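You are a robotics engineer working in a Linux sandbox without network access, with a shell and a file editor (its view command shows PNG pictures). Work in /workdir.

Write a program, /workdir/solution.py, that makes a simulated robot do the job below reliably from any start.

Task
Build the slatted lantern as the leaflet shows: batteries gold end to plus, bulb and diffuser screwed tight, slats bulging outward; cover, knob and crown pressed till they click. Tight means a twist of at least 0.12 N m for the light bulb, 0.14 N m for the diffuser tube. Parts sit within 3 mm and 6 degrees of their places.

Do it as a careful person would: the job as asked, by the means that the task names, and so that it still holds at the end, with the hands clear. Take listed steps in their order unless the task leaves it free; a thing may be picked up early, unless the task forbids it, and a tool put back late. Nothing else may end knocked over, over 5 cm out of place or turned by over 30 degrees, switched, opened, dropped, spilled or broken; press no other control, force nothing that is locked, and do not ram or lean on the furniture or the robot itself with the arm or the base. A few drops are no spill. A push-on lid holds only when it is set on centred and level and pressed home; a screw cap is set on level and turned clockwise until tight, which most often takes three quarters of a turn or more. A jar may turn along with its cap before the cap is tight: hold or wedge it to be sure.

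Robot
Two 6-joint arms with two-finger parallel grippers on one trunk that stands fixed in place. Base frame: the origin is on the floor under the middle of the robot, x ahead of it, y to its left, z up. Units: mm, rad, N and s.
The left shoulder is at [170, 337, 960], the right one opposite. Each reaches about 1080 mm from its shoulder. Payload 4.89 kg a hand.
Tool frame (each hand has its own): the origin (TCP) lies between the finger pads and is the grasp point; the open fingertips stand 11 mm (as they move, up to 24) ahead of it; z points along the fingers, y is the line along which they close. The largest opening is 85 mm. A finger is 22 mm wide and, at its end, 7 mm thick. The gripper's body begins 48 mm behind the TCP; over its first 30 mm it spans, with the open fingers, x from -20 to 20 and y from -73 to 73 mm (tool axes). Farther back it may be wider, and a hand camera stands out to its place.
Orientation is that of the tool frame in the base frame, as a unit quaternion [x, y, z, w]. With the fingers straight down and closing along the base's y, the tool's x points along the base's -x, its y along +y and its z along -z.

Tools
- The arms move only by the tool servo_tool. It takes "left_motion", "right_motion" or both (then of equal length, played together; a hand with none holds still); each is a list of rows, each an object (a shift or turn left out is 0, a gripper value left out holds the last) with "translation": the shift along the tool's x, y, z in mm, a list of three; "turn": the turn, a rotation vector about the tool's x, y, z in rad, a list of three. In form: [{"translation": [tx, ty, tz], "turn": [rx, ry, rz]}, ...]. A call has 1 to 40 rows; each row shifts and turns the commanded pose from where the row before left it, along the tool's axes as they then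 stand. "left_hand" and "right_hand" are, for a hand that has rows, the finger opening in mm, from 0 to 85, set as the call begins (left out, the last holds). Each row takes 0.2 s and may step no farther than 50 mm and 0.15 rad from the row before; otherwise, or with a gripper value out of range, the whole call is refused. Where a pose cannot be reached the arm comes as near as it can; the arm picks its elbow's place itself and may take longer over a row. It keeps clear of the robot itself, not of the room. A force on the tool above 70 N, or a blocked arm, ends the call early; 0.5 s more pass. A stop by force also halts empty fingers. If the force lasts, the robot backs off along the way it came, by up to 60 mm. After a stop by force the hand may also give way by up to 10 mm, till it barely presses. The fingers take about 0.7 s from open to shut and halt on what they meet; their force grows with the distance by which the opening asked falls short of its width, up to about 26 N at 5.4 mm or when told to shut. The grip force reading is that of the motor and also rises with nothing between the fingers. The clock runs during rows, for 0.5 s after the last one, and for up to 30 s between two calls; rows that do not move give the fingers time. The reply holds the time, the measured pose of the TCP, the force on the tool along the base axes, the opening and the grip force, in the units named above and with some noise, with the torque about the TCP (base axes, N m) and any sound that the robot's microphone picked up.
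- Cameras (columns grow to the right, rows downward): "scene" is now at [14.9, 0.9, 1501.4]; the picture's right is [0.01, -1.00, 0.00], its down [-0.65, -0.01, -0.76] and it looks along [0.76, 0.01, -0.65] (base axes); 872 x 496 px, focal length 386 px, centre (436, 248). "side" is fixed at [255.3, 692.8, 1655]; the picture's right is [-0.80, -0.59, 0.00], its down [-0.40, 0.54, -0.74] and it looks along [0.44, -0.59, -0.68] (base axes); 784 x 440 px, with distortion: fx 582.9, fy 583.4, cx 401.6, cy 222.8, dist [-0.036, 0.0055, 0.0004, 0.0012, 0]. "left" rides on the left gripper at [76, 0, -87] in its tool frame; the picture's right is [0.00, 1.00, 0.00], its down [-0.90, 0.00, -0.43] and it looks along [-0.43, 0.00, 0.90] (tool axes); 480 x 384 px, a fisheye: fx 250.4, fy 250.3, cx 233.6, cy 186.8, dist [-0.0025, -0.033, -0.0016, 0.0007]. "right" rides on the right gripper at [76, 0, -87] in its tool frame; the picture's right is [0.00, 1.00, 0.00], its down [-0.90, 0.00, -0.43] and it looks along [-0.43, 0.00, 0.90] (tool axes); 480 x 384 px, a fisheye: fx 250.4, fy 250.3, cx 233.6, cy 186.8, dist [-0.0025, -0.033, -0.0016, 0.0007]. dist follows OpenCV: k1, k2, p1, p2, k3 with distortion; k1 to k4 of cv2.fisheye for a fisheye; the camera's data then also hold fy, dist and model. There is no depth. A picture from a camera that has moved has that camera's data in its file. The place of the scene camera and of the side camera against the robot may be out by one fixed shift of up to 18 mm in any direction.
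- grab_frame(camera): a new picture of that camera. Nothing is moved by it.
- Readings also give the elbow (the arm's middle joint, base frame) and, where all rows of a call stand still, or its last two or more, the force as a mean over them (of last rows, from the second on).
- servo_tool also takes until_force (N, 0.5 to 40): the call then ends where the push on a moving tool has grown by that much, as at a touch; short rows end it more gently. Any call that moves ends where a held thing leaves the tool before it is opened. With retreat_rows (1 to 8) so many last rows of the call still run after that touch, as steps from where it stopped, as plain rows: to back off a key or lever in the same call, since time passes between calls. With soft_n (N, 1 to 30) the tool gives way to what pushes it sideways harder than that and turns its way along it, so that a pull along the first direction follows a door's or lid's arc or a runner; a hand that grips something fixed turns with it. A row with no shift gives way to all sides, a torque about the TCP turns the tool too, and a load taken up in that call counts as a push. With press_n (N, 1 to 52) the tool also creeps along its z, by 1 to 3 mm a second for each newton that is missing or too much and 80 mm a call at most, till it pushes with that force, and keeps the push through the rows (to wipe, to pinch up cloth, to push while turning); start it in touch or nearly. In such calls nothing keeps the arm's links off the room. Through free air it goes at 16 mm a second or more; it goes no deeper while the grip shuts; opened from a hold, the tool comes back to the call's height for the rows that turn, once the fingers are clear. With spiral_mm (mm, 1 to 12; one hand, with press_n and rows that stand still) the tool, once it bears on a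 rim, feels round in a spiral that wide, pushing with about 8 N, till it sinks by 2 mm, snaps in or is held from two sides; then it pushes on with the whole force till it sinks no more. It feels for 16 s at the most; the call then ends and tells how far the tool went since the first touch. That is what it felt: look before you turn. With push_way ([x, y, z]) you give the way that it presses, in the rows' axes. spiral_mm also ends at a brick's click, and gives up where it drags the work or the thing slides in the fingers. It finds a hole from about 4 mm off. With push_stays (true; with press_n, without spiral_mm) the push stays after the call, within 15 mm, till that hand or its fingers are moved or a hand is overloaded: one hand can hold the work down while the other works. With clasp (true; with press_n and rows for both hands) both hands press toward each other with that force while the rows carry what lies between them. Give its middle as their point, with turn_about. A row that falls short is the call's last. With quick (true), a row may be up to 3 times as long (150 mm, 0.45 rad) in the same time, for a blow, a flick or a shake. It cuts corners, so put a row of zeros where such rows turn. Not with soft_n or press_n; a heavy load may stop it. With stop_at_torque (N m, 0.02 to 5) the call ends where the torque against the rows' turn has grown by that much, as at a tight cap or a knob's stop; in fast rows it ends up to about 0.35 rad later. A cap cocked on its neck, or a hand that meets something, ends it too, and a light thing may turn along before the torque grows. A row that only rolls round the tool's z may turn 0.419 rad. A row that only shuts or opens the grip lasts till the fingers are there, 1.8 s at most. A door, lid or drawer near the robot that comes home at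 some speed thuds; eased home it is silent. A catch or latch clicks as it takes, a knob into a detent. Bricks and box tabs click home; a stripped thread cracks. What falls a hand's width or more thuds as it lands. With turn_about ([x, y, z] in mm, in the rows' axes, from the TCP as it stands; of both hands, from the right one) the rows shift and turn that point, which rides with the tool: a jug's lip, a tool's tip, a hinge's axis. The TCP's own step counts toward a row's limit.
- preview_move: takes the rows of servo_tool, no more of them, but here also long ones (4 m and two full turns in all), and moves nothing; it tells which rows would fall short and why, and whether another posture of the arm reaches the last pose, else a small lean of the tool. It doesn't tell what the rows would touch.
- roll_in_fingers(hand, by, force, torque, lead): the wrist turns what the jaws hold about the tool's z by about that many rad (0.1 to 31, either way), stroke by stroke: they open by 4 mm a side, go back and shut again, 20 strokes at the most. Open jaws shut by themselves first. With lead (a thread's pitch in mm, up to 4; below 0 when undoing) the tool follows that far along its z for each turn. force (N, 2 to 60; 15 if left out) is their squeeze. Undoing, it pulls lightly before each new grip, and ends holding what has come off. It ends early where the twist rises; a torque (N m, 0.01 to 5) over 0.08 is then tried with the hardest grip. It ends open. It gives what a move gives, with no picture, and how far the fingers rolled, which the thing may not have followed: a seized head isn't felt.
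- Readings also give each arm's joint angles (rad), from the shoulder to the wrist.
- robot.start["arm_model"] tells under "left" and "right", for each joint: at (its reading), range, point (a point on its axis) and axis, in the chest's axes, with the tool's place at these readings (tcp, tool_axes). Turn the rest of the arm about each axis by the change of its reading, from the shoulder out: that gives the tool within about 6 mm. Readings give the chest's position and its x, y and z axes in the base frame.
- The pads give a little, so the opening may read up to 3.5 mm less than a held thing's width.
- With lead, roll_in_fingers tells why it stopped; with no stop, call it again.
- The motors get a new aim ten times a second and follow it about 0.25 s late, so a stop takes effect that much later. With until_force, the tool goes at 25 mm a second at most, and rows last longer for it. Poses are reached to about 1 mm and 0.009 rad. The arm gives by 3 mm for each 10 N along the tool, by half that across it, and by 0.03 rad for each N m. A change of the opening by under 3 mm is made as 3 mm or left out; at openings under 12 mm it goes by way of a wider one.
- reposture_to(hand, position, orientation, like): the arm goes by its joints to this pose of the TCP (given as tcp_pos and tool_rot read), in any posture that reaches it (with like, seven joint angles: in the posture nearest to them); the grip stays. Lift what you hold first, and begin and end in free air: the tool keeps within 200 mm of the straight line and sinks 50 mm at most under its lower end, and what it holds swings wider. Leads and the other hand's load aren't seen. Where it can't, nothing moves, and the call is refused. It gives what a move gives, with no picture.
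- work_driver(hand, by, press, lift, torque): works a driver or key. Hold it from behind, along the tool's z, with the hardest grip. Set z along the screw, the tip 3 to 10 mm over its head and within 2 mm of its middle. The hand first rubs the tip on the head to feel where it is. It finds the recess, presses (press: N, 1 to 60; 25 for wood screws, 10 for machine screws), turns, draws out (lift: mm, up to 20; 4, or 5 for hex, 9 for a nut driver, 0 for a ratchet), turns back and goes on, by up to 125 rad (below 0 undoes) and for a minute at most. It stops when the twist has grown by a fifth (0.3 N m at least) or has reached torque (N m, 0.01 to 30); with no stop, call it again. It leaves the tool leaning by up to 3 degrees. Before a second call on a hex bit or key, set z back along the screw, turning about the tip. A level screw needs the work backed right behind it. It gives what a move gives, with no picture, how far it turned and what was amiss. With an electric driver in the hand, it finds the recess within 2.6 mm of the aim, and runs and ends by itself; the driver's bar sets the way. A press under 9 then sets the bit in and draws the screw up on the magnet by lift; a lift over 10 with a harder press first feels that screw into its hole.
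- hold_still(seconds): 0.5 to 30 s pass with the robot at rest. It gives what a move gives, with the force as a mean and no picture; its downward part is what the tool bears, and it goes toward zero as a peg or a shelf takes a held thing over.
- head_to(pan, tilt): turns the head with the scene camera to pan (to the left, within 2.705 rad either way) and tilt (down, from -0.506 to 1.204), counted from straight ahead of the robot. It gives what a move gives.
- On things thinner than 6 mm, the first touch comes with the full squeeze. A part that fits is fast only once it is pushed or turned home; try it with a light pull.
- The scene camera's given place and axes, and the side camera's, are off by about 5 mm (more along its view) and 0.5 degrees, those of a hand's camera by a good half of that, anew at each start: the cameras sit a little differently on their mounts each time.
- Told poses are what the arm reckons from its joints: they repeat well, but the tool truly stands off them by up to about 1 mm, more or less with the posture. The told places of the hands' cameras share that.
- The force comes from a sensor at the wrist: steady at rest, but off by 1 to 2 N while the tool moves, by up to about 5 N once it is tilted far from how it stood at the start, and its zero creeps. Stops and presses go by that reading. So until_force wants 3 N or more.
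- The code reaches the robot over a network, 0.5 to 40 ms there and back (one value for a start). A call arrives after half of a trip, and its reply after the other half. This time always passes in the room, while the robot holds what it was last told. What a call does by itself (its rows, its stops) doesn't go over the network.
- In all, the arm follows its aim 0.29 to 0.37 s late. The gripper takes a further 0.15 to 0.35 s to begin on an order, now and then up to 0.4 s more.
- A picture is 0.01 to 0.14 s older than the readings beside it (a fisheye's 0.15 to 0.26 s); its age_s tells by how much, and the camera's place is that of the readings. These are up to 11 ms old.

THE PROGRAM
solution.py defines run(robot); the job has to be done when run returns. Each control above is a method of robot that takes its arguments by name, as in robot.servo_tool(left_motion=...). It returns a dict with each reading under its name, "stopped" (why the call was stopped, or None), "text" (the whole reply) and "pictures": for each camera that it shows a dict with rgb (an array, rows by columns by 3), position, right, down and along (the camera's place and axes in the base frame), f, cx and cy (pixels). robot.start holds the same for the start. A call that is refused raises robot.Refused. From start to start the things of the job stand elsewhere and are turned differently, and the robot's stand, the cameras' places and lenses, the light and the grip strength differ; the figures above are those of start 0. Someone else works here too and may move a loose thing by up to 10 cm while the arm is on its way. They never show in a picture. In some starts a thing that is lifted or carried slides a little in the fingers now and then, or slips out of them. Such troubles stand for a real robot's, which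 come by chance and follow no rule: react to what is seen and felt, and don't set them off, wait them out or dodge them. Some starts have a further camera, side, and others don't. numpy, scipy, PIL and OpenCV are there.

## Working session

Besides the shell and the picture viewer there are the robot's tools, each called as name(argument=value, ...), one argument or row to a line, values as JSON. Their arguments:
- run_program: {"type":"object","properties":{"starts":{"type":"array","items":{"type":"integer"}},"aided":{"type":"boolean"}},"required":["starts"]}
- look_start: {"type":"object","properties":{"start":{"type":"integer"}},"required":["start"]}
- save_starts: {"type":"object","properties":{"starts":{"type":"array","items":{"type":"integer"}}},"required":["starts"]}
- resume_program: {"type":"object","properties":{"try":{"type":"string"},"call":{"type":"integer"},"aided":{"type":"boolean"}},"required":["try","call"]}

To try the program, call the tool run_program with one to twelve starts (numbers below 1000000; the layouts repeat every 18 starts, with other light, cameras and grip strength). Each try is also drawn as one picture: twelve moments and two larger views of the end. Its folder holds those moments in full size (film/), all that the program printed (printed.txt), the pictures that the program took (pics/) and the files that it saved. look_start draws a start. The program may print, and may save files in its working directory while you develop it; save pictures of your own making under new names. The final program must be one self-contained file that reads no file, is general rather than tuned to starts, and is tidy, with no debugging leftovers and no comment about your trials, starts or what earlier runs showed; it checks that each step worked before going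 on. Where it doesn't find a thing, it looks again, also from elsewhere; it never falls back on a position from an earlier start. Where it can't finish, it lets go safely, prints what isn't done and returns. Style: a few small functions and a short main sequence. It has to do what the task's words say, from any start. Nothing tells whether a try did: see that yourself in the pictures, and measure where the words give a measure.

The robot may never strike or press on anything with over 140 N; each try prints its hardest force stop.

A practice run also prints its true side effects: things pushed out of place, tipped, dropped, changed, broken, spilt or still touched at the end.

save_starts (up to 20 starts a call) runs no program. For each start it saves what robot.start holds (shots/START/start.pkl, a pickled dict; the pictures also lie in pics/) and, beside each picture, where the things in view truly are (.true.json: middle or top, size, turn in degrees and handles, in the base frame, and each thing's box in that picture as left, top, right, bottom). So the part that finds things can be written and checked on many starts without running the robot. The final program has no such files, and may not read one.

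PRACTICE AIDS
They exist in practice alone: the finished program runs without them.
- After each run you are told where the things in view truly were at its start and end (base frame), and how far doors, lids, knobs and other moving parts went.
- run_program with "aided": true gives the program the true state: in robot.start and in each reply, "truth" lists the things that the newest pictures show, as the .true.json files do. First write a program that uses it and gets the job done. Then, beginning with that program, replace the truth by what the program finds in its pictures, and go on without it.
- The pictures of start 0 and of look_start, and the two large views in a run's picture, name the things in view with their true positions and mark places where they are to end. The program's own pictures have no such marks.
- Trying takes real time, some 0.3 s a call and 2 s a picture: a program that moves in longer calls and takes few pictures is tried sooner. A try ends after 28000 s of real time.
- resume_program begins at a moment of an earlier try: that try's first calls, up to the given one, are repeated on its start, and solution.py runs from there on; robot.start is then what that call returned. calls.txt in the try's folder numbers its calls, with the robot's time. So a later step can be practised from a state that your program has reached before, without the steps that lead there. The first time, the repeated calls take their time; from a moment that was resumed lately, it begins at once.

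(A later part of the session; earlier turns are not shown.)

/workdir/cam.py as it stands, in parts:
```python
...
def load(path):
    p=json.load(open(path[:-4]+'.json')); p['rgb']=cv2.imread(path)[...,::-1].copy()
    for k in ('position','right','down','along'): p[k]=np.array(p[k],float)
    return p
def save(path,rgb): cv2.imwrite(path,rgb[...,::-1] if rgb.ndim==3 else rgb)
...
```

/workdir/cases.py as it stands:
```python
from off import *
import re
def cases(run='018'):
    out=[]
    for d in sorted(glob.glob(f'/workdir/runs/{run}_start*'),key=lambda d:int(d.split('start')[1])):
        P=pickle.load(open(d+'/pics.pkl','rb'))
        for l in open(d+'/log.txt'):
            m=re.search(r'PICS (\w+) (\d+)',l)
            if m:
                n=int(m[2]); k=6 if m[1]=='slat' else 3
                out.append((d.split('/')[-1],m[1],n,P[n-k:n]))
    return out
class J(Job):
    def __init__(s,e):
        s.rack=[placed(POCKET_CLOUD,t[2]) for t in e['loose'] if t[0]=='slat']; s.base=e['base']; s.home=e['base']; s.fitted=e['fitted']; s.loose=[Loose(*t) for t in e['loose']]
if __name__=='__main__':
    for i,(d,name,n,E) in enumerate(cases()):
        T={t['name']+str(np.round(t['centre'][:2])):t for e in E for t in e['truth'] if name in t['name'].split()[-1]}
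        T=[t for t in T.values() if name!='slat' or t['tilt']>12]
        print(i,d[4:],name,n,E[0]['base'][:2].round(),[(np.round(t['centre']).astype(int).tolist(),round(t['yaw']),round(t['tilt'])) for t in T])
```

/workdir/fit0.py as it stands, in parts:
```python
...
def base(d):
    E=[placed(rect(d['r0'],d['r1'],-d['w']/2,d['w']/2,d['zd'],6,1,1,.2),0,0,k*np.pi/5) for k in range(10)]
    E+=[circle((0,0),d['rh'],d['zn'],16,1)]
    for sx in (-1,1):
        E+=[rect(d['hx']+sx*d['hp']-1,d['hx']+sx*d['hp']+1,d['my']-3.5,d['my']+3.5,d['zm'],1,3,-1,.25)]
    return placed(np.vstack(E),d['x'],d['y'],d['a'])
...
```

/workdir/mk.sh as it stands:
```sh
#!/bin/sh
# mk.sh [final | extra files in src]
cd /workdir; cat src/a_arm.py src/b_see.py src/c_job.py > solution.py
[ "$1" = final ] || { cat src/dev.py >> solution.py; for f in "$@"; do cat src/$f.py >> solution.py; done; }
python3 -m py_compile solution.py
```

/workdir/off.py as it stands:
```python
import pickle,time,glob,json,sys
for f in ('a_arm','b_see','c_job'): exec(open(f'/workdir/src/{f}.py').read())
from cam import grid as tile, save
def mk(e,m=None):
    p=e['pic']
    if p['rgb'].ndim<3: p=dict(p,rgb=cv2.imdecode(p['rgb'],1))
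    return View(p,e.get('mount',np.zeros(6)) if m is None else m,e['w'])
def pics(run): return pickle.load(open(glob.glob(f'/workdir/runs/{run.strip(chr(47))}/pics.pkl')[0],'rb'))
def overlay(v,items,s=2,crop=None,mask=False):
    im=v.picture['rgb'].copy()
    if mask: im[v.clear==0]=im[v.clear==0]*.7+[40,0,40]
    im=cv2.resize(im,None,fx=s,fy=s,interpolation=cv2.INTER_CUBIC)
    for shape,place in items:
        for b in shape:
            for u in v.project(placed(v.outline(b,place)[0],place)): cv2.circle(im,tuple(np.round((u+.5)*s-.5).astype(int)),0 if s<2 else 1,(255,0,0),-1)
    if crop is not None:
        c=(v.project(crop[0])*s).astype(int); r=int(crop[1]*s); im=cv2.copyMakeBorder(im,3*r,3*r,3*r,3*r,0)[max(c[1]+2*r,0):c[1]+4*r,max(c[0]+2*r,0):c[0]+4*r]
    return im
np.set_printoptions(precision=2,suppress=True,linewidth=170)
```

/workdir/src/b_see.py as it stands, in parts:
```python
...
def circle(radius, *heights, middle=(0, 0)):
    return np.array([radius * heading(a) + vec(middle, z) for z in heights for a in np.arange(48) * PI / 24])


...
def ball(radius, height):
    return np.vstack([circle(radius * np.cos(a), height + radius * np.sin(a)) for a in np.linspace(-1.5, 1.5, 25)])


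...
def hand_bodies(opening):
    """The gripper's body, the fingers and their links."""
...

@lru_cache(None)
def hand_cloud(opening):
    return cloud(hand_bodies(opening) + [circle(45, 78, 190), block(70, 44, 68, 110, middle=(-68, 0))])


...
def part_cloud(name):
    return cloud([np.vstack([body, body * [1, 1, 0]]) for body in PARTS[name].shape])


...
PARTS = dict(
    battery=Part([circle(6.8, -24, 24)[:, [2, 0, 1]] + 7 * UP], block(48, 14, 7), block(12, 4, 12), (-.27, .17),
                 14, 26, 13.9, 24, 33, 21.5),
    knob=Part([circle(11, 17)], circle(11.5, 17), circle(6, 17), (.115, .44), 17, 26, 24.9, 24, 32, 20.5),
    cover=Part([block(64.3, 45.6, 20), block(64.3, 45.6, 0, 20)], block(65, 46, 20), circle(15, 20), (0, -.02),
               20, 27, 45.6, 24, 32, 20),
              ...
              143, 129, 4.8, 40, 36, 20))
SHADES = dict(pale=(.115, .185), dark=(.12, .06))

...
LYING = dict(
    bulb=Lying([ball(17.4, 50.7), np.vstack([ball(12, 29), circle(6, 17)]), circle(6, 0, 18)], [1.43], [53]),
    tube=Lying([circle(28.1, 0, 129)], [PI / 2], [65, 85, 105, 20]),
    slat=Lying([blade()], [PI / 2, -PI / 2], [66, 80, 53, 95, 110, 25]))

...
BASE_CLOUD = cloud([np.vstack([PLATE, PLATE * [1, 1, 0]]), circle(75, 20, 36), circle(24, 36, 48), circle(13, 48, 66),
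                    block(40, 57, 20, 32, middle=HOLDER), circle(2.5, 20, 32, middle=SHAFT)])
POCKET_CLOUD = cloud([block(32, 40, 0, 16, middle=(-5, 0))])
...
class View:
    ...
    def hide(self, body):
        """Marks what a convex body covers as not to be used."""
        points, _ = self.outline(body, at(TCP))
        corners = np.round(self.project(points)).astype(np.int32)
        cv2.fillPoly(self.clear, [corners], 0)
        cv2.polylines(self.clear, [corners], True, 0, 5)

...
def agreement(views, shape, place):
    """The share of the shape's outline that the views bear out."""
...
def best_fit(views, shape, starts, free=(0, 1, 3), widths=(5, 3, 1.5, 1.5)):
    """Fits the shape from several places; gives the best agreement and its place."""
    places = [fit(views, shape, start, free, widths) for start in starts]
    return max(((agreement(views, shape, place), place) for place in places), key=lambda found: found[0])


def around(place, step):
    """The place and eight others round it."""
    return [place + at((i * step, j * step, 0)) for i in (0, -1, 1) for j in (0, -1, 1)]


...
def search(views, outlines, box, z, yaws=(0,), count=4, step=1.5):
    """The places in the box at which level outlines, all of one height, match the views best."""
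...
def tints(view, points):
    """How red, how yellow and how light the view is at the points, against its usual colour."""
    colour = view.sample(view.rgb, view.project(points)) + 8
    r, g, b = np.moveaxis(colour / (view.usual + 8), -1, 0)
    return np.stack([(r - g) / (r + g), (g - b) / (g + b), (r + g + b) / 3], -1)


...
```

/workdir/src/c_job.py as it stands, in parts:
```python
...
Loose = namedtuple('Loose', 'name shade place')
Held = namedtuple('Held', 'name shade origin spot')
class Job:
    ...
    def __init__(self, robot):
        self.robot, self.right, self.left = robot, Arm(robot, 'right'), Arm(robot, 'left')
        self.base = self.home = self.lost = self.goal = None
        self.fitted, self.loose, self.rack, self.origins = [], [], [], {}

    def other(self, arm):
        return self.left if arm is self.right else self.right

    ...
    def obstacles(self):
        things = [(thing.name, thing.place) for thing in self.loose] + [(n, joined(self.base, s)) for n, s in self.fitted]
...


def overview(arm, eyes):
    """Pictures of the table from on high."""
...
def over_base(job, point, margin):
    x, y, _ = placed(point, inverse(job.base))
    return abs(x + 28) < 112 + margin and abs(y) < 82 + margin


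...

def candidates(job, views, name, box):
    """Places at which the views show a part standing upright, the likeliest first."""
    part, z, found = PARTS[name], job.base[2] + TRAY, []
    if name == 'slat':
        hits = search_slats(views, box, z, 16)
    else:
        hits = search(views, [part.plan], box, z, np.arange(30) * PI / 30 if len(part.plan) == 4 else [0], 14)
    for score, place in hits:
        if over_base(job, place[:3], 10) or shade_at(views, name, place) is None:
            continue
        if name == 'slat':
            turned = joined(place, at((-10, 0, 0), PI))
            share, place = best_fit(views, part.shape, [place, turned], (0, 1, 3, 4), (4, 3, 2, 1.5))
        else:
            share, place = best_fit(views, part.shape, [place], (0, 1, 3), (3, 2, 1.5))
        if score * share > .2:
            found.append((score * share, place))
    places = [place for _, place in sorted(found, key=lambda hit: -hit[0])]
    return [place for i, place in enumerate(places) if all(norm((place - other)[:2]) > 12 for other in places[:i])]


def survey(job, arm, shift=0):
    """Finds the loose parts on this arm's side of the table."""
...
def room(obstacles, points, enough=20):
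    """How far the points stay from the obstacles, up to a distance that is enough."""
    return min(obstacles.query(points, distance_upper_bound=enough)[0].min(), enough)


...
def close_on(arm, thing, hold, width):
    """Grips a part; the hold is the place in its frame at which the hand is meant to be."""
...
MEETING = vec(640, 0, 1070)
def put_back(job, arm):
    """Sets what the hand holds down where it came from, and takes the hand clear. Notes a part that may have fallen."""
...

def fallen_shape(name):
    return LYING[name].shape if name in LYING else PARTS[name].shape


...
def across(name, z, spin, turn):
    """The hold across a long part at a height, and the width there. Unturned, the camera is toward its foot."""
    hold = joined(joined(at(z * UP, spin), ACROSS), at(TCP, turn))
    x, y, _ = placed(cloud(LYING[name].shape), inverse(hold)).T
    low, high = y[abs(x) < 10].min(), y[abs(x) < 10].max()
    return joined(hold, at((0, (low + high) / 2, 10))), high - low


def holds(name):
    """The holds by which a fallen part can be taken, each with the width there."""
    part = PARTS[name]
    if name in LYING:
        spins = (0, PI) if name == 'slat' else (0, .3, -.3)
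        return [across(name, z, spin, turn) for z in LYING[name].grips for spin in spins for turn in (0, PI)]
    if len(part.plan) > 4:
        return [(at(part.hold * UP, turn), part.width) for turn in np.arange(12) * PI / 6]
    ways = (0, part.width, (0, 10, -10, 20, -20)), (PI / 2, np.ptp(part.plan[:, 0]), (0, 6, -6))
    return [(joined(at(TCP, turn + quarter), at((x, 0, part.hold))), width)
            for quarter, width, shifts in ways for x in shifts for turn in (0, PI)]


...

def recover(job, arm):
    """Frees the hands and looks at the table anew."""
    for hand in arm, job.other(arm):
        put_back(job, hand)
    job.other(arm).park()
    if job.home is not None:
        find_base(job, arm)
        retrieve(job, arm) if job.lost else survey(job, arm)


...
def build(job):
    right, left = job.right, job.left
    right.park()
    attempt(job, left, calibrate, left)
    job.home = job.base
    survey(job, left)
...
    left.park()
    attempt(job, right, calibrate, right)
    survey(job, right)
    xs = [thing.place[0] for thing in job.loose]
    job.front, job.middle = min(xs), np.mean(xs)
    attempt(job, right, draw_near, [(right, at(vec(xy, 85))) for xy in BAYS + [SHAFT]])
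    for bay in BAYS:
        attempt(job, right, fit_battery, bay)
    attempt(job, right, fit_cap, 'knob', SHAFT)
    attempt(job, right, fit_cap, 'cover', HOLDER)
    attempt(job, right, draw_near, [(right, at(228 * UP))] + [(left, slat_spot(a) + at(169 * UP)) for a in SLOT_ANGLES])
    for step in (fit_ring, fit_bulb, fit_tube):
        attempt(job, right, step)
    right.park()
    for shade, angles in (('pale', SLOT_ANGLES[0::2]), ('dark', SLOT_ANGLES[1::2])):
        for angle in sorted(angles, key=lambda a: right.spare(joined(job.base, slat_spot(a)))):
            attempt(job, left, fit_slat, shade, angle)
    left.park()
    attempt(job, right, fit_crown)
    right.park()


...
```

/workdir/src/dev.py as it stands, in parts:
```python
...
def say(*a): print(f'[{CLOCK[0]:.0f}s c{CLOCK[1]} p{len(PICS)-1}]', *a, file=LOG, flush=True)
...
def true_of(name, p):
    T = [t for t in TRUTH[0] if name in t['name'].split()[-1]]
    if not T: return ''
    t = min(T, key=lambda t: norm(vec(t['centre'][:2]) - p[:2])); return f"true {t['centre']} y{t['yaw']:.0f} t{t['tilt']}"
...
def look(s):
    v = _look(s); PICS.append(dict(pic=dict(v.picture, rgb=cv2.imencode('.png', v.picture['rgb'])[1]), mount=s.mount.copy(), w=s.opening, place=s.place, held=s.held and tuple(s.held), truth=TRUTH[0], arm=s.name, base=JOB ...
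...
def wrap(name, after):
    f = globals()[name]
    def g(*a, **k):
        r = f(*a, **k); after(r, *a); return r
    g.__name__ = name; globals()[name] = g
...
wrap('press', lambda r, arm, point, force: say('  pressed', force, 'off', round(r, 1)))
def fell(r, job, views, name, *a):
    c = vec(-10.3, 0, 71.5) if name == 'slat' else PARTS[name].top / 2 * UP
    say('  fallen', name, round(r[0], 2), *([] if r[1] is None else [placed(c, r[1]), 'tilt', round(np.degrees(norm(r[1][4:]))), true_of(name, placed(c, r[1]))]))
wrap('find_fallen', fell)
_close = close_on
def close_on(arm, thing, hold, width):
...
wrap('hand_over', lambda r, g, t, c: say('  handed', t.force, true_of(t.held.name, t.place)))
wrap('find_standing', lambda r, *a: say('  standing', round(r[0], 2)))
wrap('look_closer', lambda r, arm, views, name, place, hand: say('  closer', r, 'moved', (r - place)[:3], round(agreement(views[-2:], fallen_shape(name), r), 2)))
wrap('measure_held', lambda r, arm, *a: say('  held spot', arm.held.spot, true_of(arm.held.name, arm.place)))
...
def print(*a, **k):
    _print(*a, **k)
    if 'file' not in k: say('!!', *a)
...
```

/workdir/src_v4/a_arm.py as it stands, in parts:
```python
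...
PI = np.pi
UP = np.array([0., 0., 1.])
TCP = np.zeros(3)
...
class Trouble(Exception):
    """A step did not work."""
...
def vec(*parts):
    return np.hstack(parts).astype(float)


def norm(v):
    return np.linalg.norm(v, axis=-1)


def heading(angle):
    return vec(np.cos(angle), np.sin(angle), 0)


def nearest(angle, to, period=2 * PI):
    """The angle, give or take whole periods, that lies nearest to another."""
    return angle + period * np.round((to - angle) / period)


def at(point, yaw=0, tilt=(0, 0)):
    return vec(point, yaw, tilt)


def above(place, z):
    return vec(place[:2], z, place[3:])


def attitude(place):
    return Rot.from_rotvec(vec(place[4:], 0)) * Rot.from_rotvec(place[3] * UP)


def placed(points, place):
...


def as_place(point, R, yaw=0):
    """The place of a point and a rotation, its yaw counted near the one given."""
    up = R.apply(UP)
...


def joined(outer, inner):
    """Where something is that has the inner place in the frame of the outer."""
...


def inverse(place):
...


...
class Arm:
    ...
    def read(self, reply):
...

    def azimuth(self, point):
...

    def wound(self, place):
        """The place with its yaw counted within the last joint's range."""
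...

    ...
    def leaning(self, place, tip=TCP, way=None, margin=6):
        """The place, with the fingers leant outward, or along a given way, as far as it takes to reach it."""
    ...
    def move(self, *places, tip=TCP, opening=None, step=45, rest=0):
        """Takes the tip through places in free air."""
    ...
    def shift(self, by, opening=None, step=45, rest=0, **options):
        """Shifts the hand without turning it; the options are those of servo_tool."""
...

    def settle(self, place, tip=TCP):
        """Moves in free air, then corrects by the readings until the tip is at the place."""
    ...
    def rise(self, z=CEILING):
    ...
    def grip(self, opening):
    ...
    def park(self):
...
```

```bash
cd /workdir && python3 - <<'E'
s=open('src/c_job.py').read()
a=s.index('def fallen_shape('); b=s.index('@lru_cache(None)\ndef across')
s=s[:a]+'''def fallen_shape(name, place):
    return LYING[name].shape if name in LYING and norm(place[4:]) > .7 else PARTS[name].shape


def fit_fallen(views, name, starts):
    """Fits a part in any attitude; a round one is kept from rolling about its axis."""
    share, place = best_fit(views, fallen_shape(name, starts[0]), starts, range(6))
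    if name in ('cover', 'slat'):
        return share, place
    pivot, axis, R = 7 * UP, heading(0) if name == 'battery' else UP, attitude(starts[0])
    R = Rot.align_vectors(attitude(place).apply(axis), R.apply(axis))[0] * R
    return share, as_place(placed(pivot, place) - R.apply(pivot), R)


def likeness(views, name, shade, place):
    """The share of a fallen part's skin that has its tint."""
    if not shade:
        return np.mean([norm(tints(view, placed(PARTS[name].skin, place))[:, :2] - PARTS[name].tint) < .13 for view in views])
    skin = placed([(-4, 0, z) for z in range(5 if norm(place[4:]) > .7 else 80, 136, 5)], place)
    red, yellow, _ = np.vstack([tints(view, skin) for view in views]).T
    return np.mean((red > .04) & (abs(yellow - red - SHADES[shade]) < .05))


def fallen_starts(job, views, name, shade, box):
    """Where single views show the outline of a fallen part: for each, places along the line of sight."""
    yaws, found = [0] if name in ('knob', 'ring', 'crown') else np.arange(72) * PI / 36, []
    for pitch in LYING[name].pitches if name in LYING else [0]:
        rest = at(TCP, 0, (pitch, 0))
        rest = joined(rest, at(-np.vstack(fallen_shape(name, rest)).mean(0)))
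        shape = [placed(body, rest) for body in fallen_shape(name, rest)]
        for view in views:
            for _, hit in search([view], [np.vstack(shape) * [1, 1, 0]], box, job.base[2] + 22, yaws, 150, 2):
                if likeness([view], name, shade, joined(hit, rest)) > .5:
                    share, hit = best_fit([view], shape, [hit], widths=(3, 2))
                    ray = (view.eye - hit[:3]) / (view.eye[2] - hit[2])
                    starts = [joined(hit + at(rise * ray), rest) for rise in (0, -10, 10, -20, 20)]
                    found.append((share * max(likeness(views, name, shade, start) for start in starts), starts))
    return [starts for _, starts in sorted(found, key=lambda hit: -hit[0])[:20]]


def standing_starts(job, name):
    """Where a lost part may have come down upright: where it came from or was to go, or in a pocket of the rack."""
    seats = [job.origins[name]] + ([] if job.goal is None else [joined(job.base, job.goal)]) + job.pockets * (name == 'slat')
    return [[joined(at(seat[:3], seat[3]), at(TCP, 0, (lean, 0))) for lean in (0, .05, -.05, .1, -.1, .3, -.3)] for seat in seats]


def find_fallen(job, views, name, shade, box):
    """The places at which the views may show a lost part, the likeliest first."""
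    known = [thing.place for thing in job.loose if thing.name == name]
    known += [joined(job.base, spot) for other, spot in job.fitted if other == name]
    standing, found = standing_starts(job, name), []
    for i, starts in enumerate(standing + fallen_starts(job, views, name, shade, box)):
        share, place = fit_fallen(views, name, starts)
        middle = placed(np.vstack(fallen_shape(name, place)).mean(0), place)
        buried = over_base(job, middle, -8) and middle[2] < job.base[2] + 21
        if not buried and all(norm((place - other)[:3]) > 14 for other in known):
            found.append((share * likeness(views, name, shade, place) + .1 * (i < len(standing)), place))
    return distinct([hit for hit in found if hit[0] > .42])


'''+s[b:]
a=s.index('def holds('); b=s.index('def recover(')
s=s[:a]+'''def holds(name, place):
    """The holds by which a fallen part can be taken, each with the width there."""
    part = PARTS[name]
    if name in LYING and norm(place[4:]) > .7:
        spins = (0, PI) if name == 'slat' else (0, .3, -.3)
        return [across(name, z, spin, turn) for z in LYING[name].grips for spin in spins for turn in (0, PI)]
    if name not in ('battery', 'cover'):
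        return [(at(part.hold * UP, turn), part.width) for turn in np.arange(1 if name == 'slat' else 12) * PI / 6]
    ways = (0, part.width, (0, 10, -10, 20, -20)), (PI / 2, np.ptp(part.plan[:, 0]), (0, 6, -6))
    return [(joined(at(TCP, turn + quarter), at((x, 0, part.hold))), width)
            for quarter, width, shifts in ways for x in shifts for turn in (0, PI)]


def reaching(arm, place, hold):
    return arm.leaning(arm.wound(joined(place, hold)), margin=14)


def best_hold(job, arm, name, place, tried):
    """The hold that leaves the hand most room, with its width, or None. Holds like those tried come last."""
    obstacles, ranked = job.obstacles(), []
    for rank, (hold, width) in enumerate(holds(name, place)):
        with suppress(Trouble):
            hand, points = reaching(arm, place, hold), hand_cloud(round(width) + 8)
            tips, body = points[points[:, 2] < 0], points[points[:, 2] >= 0]
            free = min(room(obstacles, placed(body + lift * UP, hand), 8) for lift in (6, 45))
            blocked = sum(room(obstacles, placed(tips + lift * UP, hand), 3) < 2.2 for lift in range(3, 25, 3))
            again = sum(norm(hold[:3] - other[:3]) < 3 and (name in LYING or hold[3] == other[3]) for other in tried)
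            if free > 2.2 and norm(hand[4:]) < .8 and abs(hand[3] - arm.azimuth(hand)) < 2.95:
                ranked.append((.5 * free - blocked - 8 * norm(hand[4:]) ** 2 - 3 * again - .02 * rank, hold, width))
    return max(ranked, key=lambda choice: choice[0])[1:] if ranked else None


def look_closer(arm, views, name, place, hand):
    """Takes the hand to near a fallen part and adds two views on the way; gives the part's place, or None."""
    side, back = attitude(hand).apply([(0, 1, 0), UP])
    arm.rise(1010)
    arm.move(above(hand + at(50 * back + 60 * side), 1010), rest=3)
    views.append(arm.look())
    arm.move(above(hand + at(70 * back), 1010))
    arm.settle(hand + at(50 * back))
    views.append(arm.look())
    flipped = [joined(place, at(z * UP, 0, (PI, 0))) for z in (132, 143) if name == 'slat' and norm(place[4:]) > .7]
    place = fit_fallen(views[-4:], name, around(place, 3) + flipped)[1]
    if agreement(views[-2:], fallen_shape(name, place), place) > (.56 if flipped else .48):
        return place


def grab(job, arm, views, thing):
    """Grips a part that lies anyhow, trying one hold after another. Tells whether it is there and there is room."""
    (name, shade, place), tried = thing, []
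    for _ in range(6):
        if place is None or not (choice := best_hold(job, arm, name, place, tried)):
            break
        (hold, width), before = choice, place
        place = look_closer(arm, views, name, place, reaching(arm, place, hold))
        if place is None or norm(placed(hold[:3], place) - placed(hold[:3], before)) > 8 or norm((place - before)[:3]) > 60:
            continue
        hand = reaching(arm, place, hold)
        back = attitude(hand).apply(UP)
        arm.grip(max(width + 8, 20))
        arm.settle(hand + at(40 * back))
        arm.shift(-40 * back, step=1.5, rest=1, until_force=4)
        with suppress(Trouble):
            close_on(arm, Loose(name, shade, place), hold, width)
        arm.shift(40 * back, opening=None if arm.held else max(width + 8, 20), step=6)
        if arm.held:
            return True
        views, tried = [], tried + [hold]
    if tried:
        raise Trouble(f'the fallen {name} cannot be gripped')
    return False


def hand_over(giver, taker, choices):
    """Passes the held part on in the air, by the hold that keeps the hands apart and twists the wrists least."""
    name, shade, origin, spot = giver.held
    own = cKDTree(placed(hand_cloud(round(giver.opening)), inverse(spot)))

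    def giving(hold):
        backs = attitude(spot).inv().apply(UP), attitude(hold).apply(UP)
        R = Rot.align_vectors([(0, giver.side, 1), (0, taker.side, 1)], backs)[0]
        return giver.wound(joined(as_place(MEETING - R.apply(hold[:3]), R), inverse(spot)))

    hold, width = max(choices, key=lambda choice: room(own, placed(hand_cloud(60), choice[0])) - 9 * abs(giving(choice[0])[3]))
    giver.settle(giving(hold))
    place, leaving = joined(giver.place, spot), taker
    hand = taker.wound(joined(place, hold))
    back = attitude(hand).apply(UP)
    taker.move(hand + at(150 * back), opening=min(width + 24, 85))
    taker.settle(hand + at(60 * back))
    taker.shift(-60 * back, step=4, rest=1, until_force=8)
    try:
        close_on(taker, Loose(name, shade, place), hold, width)
        taker.held = taker.held._replace(origin=joined(joined(origin, inverse(spot)) + at(20 * UP), taker.held.spot))
        leaving, giver.held = giver, None
    finally:
        leaving.grip(min(width + 45, 85))
        leaving.shift(attitude(leaving.aim).apply(170 * UP), step=15)


def measure_held(arm, helper):
    """Shows the held part's side to the other hand's camera, to learn how it sits in the fingers."""
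    arm.settle(at(arm.aim[:3], 0, arm.aim[4:]))
    view, (name, _, _, spot) = helper.look(), arm.held
    view.eye, view.axes = placed(view.eye, inverse(arm.place)), attitude(arm.place).inv().as_matrix() @ view.axes
    for body in hand_bodies(arm.opening):
        view.hide(body)
    starts = [joined(at((x, 0, 0), 0, (0, lean)), spot) for x in (0, 4, -4) for lean in (0, .07, -.07, .14, -.14)]
    share, spot = best_fit([view], LYING[name].shape, starts, (0, 2, 5))
    if share > .5:
        arm.held = arm.held._replace(spot=spot)


def set_upright(job, arm):
    """Changes the hold across a long part for the usual one, with the help of the other hand."""
    name, helper, hold = arm.held.name, job.other(arm), inverse(arm.held.spot)
    ahead, _, back = attitude(hold).as_matrix().T
    spin, turn = np.arctan2(-back[0], back[1]), PI * (ahead[2] < 0)
    spin = nearest(0, spin, PI) if name == 'slat' else spin
    z = hold[2] + (45 if hold[2] < 45 else -46)
    arm.move(above(arm.aim, MEETING[2]), step=10)
    hand_over(arm, helper, [across(name, z, spin + k * PI / 2, turn) for k in (-1, 1)])
    turns = [0] if name == 'slat' else [spin, spin + PI]
    hand_over(helper, arm, [(at(PARTS[name].hold * UP, a), PARTS[name].width) for a in turns])
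    arm.held = arm.held._replace(origin=job.origins[name])
    measure_held(arm, helper)
    helper.park()
    arm.move(at(MEETING))


def retrieve(job, arm):
    """Looks for the lost part. A long one ends upright in the hand, a flat one where it came from."""
    (name, shade), (x, y) = job.lost, placed((-28, 0, 0), job.base)[:2]
    eyes = (-200, 260), (-200, 60), (-80, 0), (-80, 200)
    views = overview(arm, [(x + ahead, y + arm.side * aside) for ahead, aside in eyes])
    places = find_fallen(job, views, name, shade, (x - 240, x + 260, *sorted(y + arm.side * vec(-200, 500))))
    if not any(grab(job, arm, list(views), Loose(name, shade, place)) for place in places[:3]):
        survey(job, arm)
    elif name not in LYING:
        arm.held = arm.held._replace(origin=job.origins[name])
        put_back(job, arm)
        job.loose.append(Loose(name, shade, job.origins[name]))
    elif norm(arm.held.spot[4:]) > .7:
        set_upright(job, arm)
    job.lost = job.goal = None


'''+s[b:]
s=s.replace("""            found.append((score * share, place))
    places = [place for _, place in sorted(found, key=lambda hit: -hit[0])]
    return [place for i, place in enumerate(places) if all(norm((place - other)[:2]) > 12 for other in places[:i])]
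""","""            found.append((score * share, place))
    return distinct(found)
""")
s=s.replace('''def candidates(job, views, name, box):''','''def distinct(found):
    """The places of scored finds, the best first, without those that repeat a better one."""
    places = [place for _, place in sorted(found, key=lambda hit: -hit[0])]
    return [place for i, place in enumerate(places) if all(norm((place - other)[:2]) > 12 for other in places[:i])]


def candidates(job, views, name, box):''')
s=s.replace("self.loose, self.rack,","self.loose, self.pockets,")
s=s.replace("""        return cKDTree(np.vstack([placed(BASE_CLOUD, self.base), *self.rack] + [placed(part_cloud(n), p) for n, p in things]))""",
"""        clouds = [placed(BASE_CLOUD, self.base)] + [placed(POCKET_CLOUD, pocket) for pocket in self.pockets]
        return cKDTree(np.vstack(clouds + [placed(part_cloud(name), place) for name, place in things]))""")
s=s.replace("job.rack = [placed(POCKET_CLOUD, thing.place) for thing in job.loose]","job.pockets = [thing.place for thing in job.loose]")
open('src/c_job.py','w').write(s)
s=open('src/b_see.py').read()
s=s.replace("SHADES = dict(pale=(.115, .185), dark=(.12, .06))","SHADES = dict(pale=.08, dark=-.065)")
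s=s.replace("np.vstack([ball(12, 29), circle(6, 17)]), circle(6, 0, 18)]","np.vstack([ball(12, 29), circle(6.5, 17)]), circle(6.8, 0, 18)]")
s=s.replace("[66, 80, 53, 95, 110, 25]","[66, 80, 54, 95, 110, 25]")
open('src/b_see.py','w').write(s)
s=open('src/dev.py').read()
a=s.index('def fell('); b=s.index("_close = close_on")
s=s[:a]+'''def fell(r, job, views, name, shade, *a):
    c = vec(-10.3, 0, 71.5) if name == 'slat' else PARTS[name].top / 2 * UP
    say('  fallen', name, shade, len(r))
    for p in r[:3]: say('   guess', round(agreement(views, fallen_shape(name, p), p), 2), round(likeness(views, name, shade, p), 2), placed(c, p).round(), 'tilt', round(np.degrees(norm(p[4:]))), true_of(name, placed(c, p)))
wrap('find_fallen', fell)
'''+s[b:]
s=s.replace("wrap('find_standing', lambda r, *a: say('  standing', round(r[0], 2)))\n","")
s=s.replace("say('  closer', r, 'moved', (r - place)[:3], round(agreement(views[-2:], fallen_shape(name), r), 2))","say('  closer', *(['NONE'] if r is None else [(r - place)[:3], round(agreement(views[-2:], fallen_shape(name, r), r), 2)]))")
open('src/dev.py','w').write(s)
s=open('cases.py').read()
s=s.replace("s.rack=[placed(POCKET_CLOUD,t[2]) for t in e['loose'] if t[0]=='slat']","s.pockets=[t[2] for t in e['loose'] if t[0]=='slat']; s.goal=None")
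open('cases.py','w').write(s)
E
cat > t29.py <<'E'
# finder on the drop cases of run 021, against the truth
from cases import *
import sys
N=pickle.load(open('NR021.pkl','rb'))
for n,(d,k,name,_,s,p,E,first,nr) in enumerate(N):
    if n%2!=int(sys.argv[1]) or name in('ring','battery') or len(sys.argv)>2 and name!=sys.argv[2]: continue
    P=pics(d); j=max(i for i in range(k) if P[i]['caller']=='pick'); 
    # the part that was picked: in the first list but no longer loose
    gone=[t for t in (P[j-2]['loose'] if 1 else first) if t[0]==name and all(u[0]!=name or norm(u[2][:2]-t[2][:2])>10 for u in E[0]['loose'])]
    if not gone: gone=[min([t for t in first+P[20]['loose']+P[19]['loose']+P[21]['loose'] if t[0]==name] or [(name,'',at(P[j]['place'][:3]*[1,1,0]+744*UP))],key=lambda t:norm(t[2][:2]-P[j]['place'][:2]))]
    shade=gone[0][1]; job=J(E[0]); job.pockets=[t[2] for t in first if t[0]=='slat']; job.origins={name:gone[0][2]}
    V=[mk(e) for e in E]; x,y=placed((-28,0,0),job.base)[:2]; side=1 if name=='slat' else -1; t0=time.time()
    R=find_fallen(job,V,name,shade,(x-240,x+260,*sorted(y+side*vec(-200,500))))
    c=vec(-10.3,0,71.5) if name=='slat' else PARTS[name].top/2*UP; T=[t for e in E for t in e['truth'] if name in t['name'].split()[-1]]
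    print(d[4:],k,name,shade,len(R),round(time.time()-t0),'s',*[f"| {agreement(V,fallen_shape(name,p),p):.2f} L{likeness(V,name,shade,p):.2f} t{np.degrees(norm(p[4:])):.0f} e{min([norm(placed(c,p)-t['centre']) for t in T]+[999]):.0f}" for p in R[:3]],flush=True)
E
export OMP_NUM_THREADS=1; timeout 570 python3 t29.py 0 > o1.txt & timeout 570 python3 t29.py 1 > o2.txt; wait; cat o1.txt o2.txt | sort -V
```

```text
start0 37 slat pale 1 14 s | 0.92 L1.00 t5 e1
start0 53 slat dark 5 13 s | 0.83 L1.00 t93 e6 | 0.74 L0.98 t85 e1 | 0.69 L0.90 t90 e23
start0 67 slat dark 6 13 s | 0.79 L1.00 t93 e7 | 0.74 L0.98 t83 e1 | 0.62 L0.83 t0 e12
start1 62 knob  1 2 s | 0.74 L0.92 t11 e3
start1 76 cover  10 11 s | 0.64 L1.00 t61 e279 | 0.64 L1.00 t2 e5 | 0.62 L1.00 t7 e58
start1 102 slat dark 2 13 s | 0.87 L0.96 t93 e2 | 0.80 L0.93 t85 e13
start2 35 slat dark 1 12 s | 0.85 L0.71 t5 e1
start2 47 slat dark 2 14 s | 0.83 L0.81 t96 e4 | 0.76 L0.80 t83 e2
start2 58 slat pale 2 13 s | 0.92 L0.62 t98 e1 | 0.82 L0.64 t83 e7
start4 55 knob  1 2 s | 0.83 L0.81 t10 e2
start4 67 cover  16 11 s | 0.76 L1.00 t2 e2 | 0.69 L0.95 t29 e238 | 0.61 L1.00 t12 e54
start4 91 slat pale 0 14 s
start5 41 bulb  11 14 s | 0.69 L1.00 t85 e999 | 0.64 L1.00 t78 e999 | 0.59 L1.00 t82 e999
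start5 51 tube  11 13 s | 0.73 L1.00 t0 e999 | 0.62 L1.00 t89 e999 | 0.64 L1.00 t88 e999
start5 66 slat dark 1 13 s | 0.85 L0.90 t0 e1
start6 43 bulb  15 13 s | 0.64 L0.98 t74 e999 | 0.56 L1.00 t79 e999 | 0.57 L0.94 t73 e999
start6 57 tube  8 13 s | 0.92 L1.00 t86 e999 | 0.69 L0.97 t91 e999 | 0.63 L1.00 t86 e999
start6 70 slat dark 1 13 s | 0.85 L0.98 t5 e1
start9 37 slat pale 0 13 s
start9 57 slat dark 1 13 s | 0.77 L0.85 t1 e2
start9 69 slat dark 6 12 s | 0.81 L0.99 t87 e2 | 0.82 L0.77 t0 e2 | 0.77 L0.94 t92 e7
start11 35 slat dark 2 14 s | 0.86 L0.70 t91 e2 | 0.71 L0.70 t87 e8
start11 49 slat pale 3 14 s | 0.91 L1.00 t74 e2 | 0.82 L0.96 t103 e11 | 0.62 L0.82 t96 e6
start11 60 slat pale 4 14 s | 0.90 L0.98 t100 e2 | 0.80 L0.96 t82 e11 | 0.63 L0.83 t81 e20
start13 43 bulb  17 13 s | 0.58 L1.00 t71 e999 | 0.54 L1.00 t79 e999 | 0.52 L0.99 t74 e999
start13 57 tube  8 14 s | 0.70 L1.00 t0 e999 | 0.63 L1.00 t90 e999 | 0.62 L0.99 t91 e999
start13 72 slat pale 1 14 s | 0.88 L1.00 t6 e1
start14 44 slat dark 2 14 s | 0.81 L1.00 t77 e3 | 0.72 L1.00 t102 e3
start14 57 slat pale 1 15 s | 0.87 L1.00 t0 e2
start14 69 slat dark 4 14 s | 0.90 L1.00 t89 e2 | 0.79 L0.96 t89 e8 | 0.69 L0.89 t95 e21
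```

```bash
cd /workdir; cat > t30.py <<'E'
from cases import *
class F:
    def settle(s,*a): pass
ims=[]
for d in sorted(glob.glob('/workdir/runs/021_start*')):
    for k,e in enumerate(pickle.load(open(d+'/pics.pkl','rb'))):
        if e['caller']!='measure_held': continue
        name='slat' if e['arm']=='right' else 'tube'; side=1 if name=='slat' else -1
        arm,helper=F(),F(); arm.aim=arm.place=at((640,0,1070),0,(-side*PI/4,0)); arm.opening=PARTS[name].width
        arm.held=Held(name,'',None,at(-PARTS[name].hold*UP)); v=mk(e); helper.look=lambda:v
        measure_held(arm,helper); sp=arm.held.spot
        T=[t for t in e['truth'] if 'slat' in t['name'] and t['centre'][2]>950]
        print(d[-7:],k,name,sp,round(agreement([v],LYING[name].shape,sp),2),placed(vec(-10.6,0,71.5),joined(arm.place,sp)).round(1),[t['centre'] for t in T])
        ims.append(overlay(v,[(LYING[name].shape,sp)],1.5,(placed(70*UP,sp),90)))
save('v/a.png',tile(ims,4))
E
python3 t30.py; OMP_NUM_THREADS=1 python3 t19.py 0 8 5 42 25 26
```

```text
_start1 123 slat [   5.21    0.   -127.72    0.      0.     -0.06] 0.69 [ 630.3  -40.3 1029.7] [[630.0, -41.0, 1029.0]]
start11 52 slat [  -2.05    0.   -126.02    0.      0.      0.02] 0.84 [ 628.8  -38.4 1031.6] [[629.0, -39.0, 1030.0]]
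start14 47 slat [  -2.04    0.   -126.47    0.      0.      0.04] 0.86 [ 630.1  -38.6 1031.4] [[630.0, -40.0, 1032.0]]
start14 72 slat [   0.45    0.   -129.36    0.      0.     -0.02] 0.83 [ 628.4  -41.1 1028.9] [[629.0, -42.0, 1028.0]]
_start2 50 slat [   0.26    0.   -128.06    0.      0.     -0.  ] 0.79 [ 629.4  -40.  1030. ] [[629.0, -40.0, 1030.0]]
_start2 73 slat [   1.39    0.   -127.72    0.      0.     -0.01] 0.7 [ 630.   -39.8 1030.2] [[629.0, -39.0, 1029.0]]
_start6 60 tube [  -1.62    0.   -108.14    0.      0.     -0.  ] 0.88 [ 627.5   25.9 1044.1] []
_start9 74 slat [   2.74    0.   -128.63    0.      0.     -0.05] 0.77 [ 628.7  -40.8 1029.2] [[628.0, -41.0, 1029.0]]
0 battery
   close right [20.  0. 26.] 14 hand [760.06  32.4  787.93   1.77  -0.04  -0.01]
  -> None [ 800. -300.  965.    0.   -0.    0.] 191 0 6
8 cover
   close right [ 0.  0. 27.] 65 hand [931.73 -72.03 783.84  -1.42   0.47  -0.67]
  -> None [ 780.  -300.   965.    -1.6    0.    -0. ] 202 0 14
5 slat
   close left [-9. 10. 25.] 28 hand [885.44 194.52 770.5    1.81   0.08   0.18]
   close right [10.  0. 70.] 5 hand [ 640.      0.   1070.      0.01    0.79    0.  ]
   close left [  0.   0. 129.] 5 hand [ 640.      0.   1070.     -1.57   -0.79    0.  ]
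  -> [  -0.    0. -129.    0.    0.    0.] [ 640.   -0. 1070.   -0.    0.   -0.] 205 72 15
42 slat
   close left [-10.  10.  66.] 31 hand [945.63 102.11 753.55  -1.12  -0.1   -0.1 ]
   close right [-10.   0.  20.] 5 hand [ 640.      0.   1070.     -0.17    0.79   -0.  ]
   close left [  0.   0. 129.] 5 hand [ 640.     -0.   1070.      1.57   -0.79   -0.  ]
  -> [   0.    0. -129.    0.    0.    0.] [ 640.   -0. 1070.    0.   -0.    0.] 199 72 15
25 bulb
   close right [-0. 10. 53.] 35 hand [ 854.73 -108.25  769.      0.62    0.07   -0.11]
   close left [10. -0.  7.] 14 hand [ 640.      0.   1070.      0.     -0.79    0.  ]
   close right [ 0.  0. 48.] 34 hand [ 640.      0.   1070.     -1.57    0.79    0.  ]
  -> [  0.     0.   -48.    -3.14   0.    -0.  ] [ 640.    0. 1070.   -0.    0.   -0.] 190 71 17
26 tube
   close right [ 3. 10. 65.] 56 hand [ 948.19 -100.2   786.99   -1.59   -0.03   -0.17]
   close left [10. -3. 19.] 56 hand [ 640.      0.   1070.     -0.11   -0.79    0.  ]
   close right [  0.   0. 110.] 56 hand [ 640.     -0.   1070.      1.57    0.79   -0.  ]
  -> [   0.     0.  -110.     0.3    0.    -0. ] [ 640.    0. 1070.   -0.   -0.   -0.] 204 70 17
```

View /workdir/v/a.png

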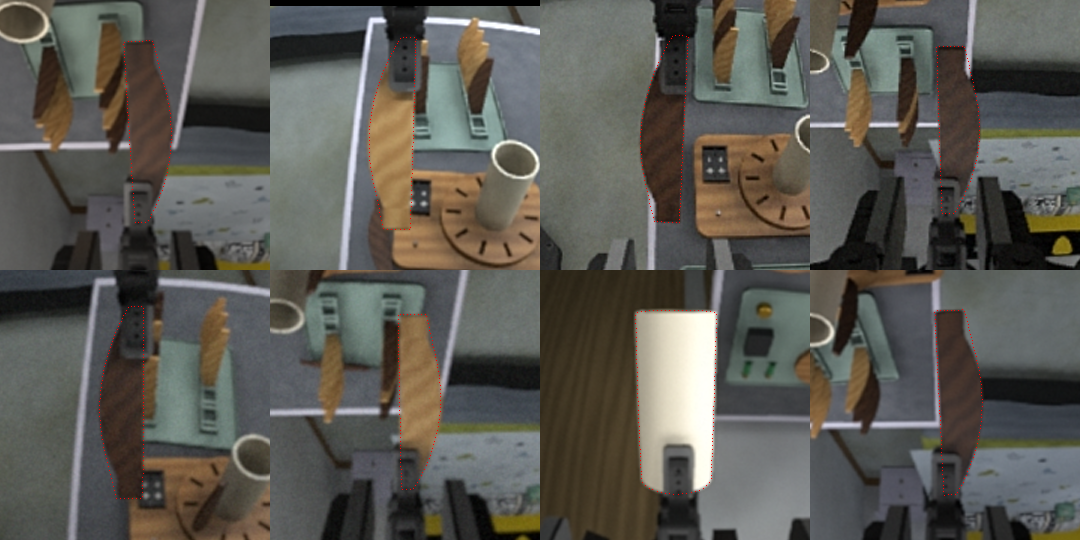

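```bash
cd /workdir && python3 - <<'E'
s=open('src/c_job.py').read()
s=s.replace("""        (hold, width), before = choice, place
""","""        (hold, width), before = choice, place
        arm.grip(max(width + 8, 20))
""").replace("""        back = attitude(hand).apply(UP)
        arm.grip(max(width + 8, 20))
        arm.settle(hand + at(40 * back))""","""        back = attitude(hand).apply(UP)
        arm.settle(hand + at(40 * back))""")
open('src/c_job.py','w').write(s)
E
./mk.sh
```

```text
(no output)
```

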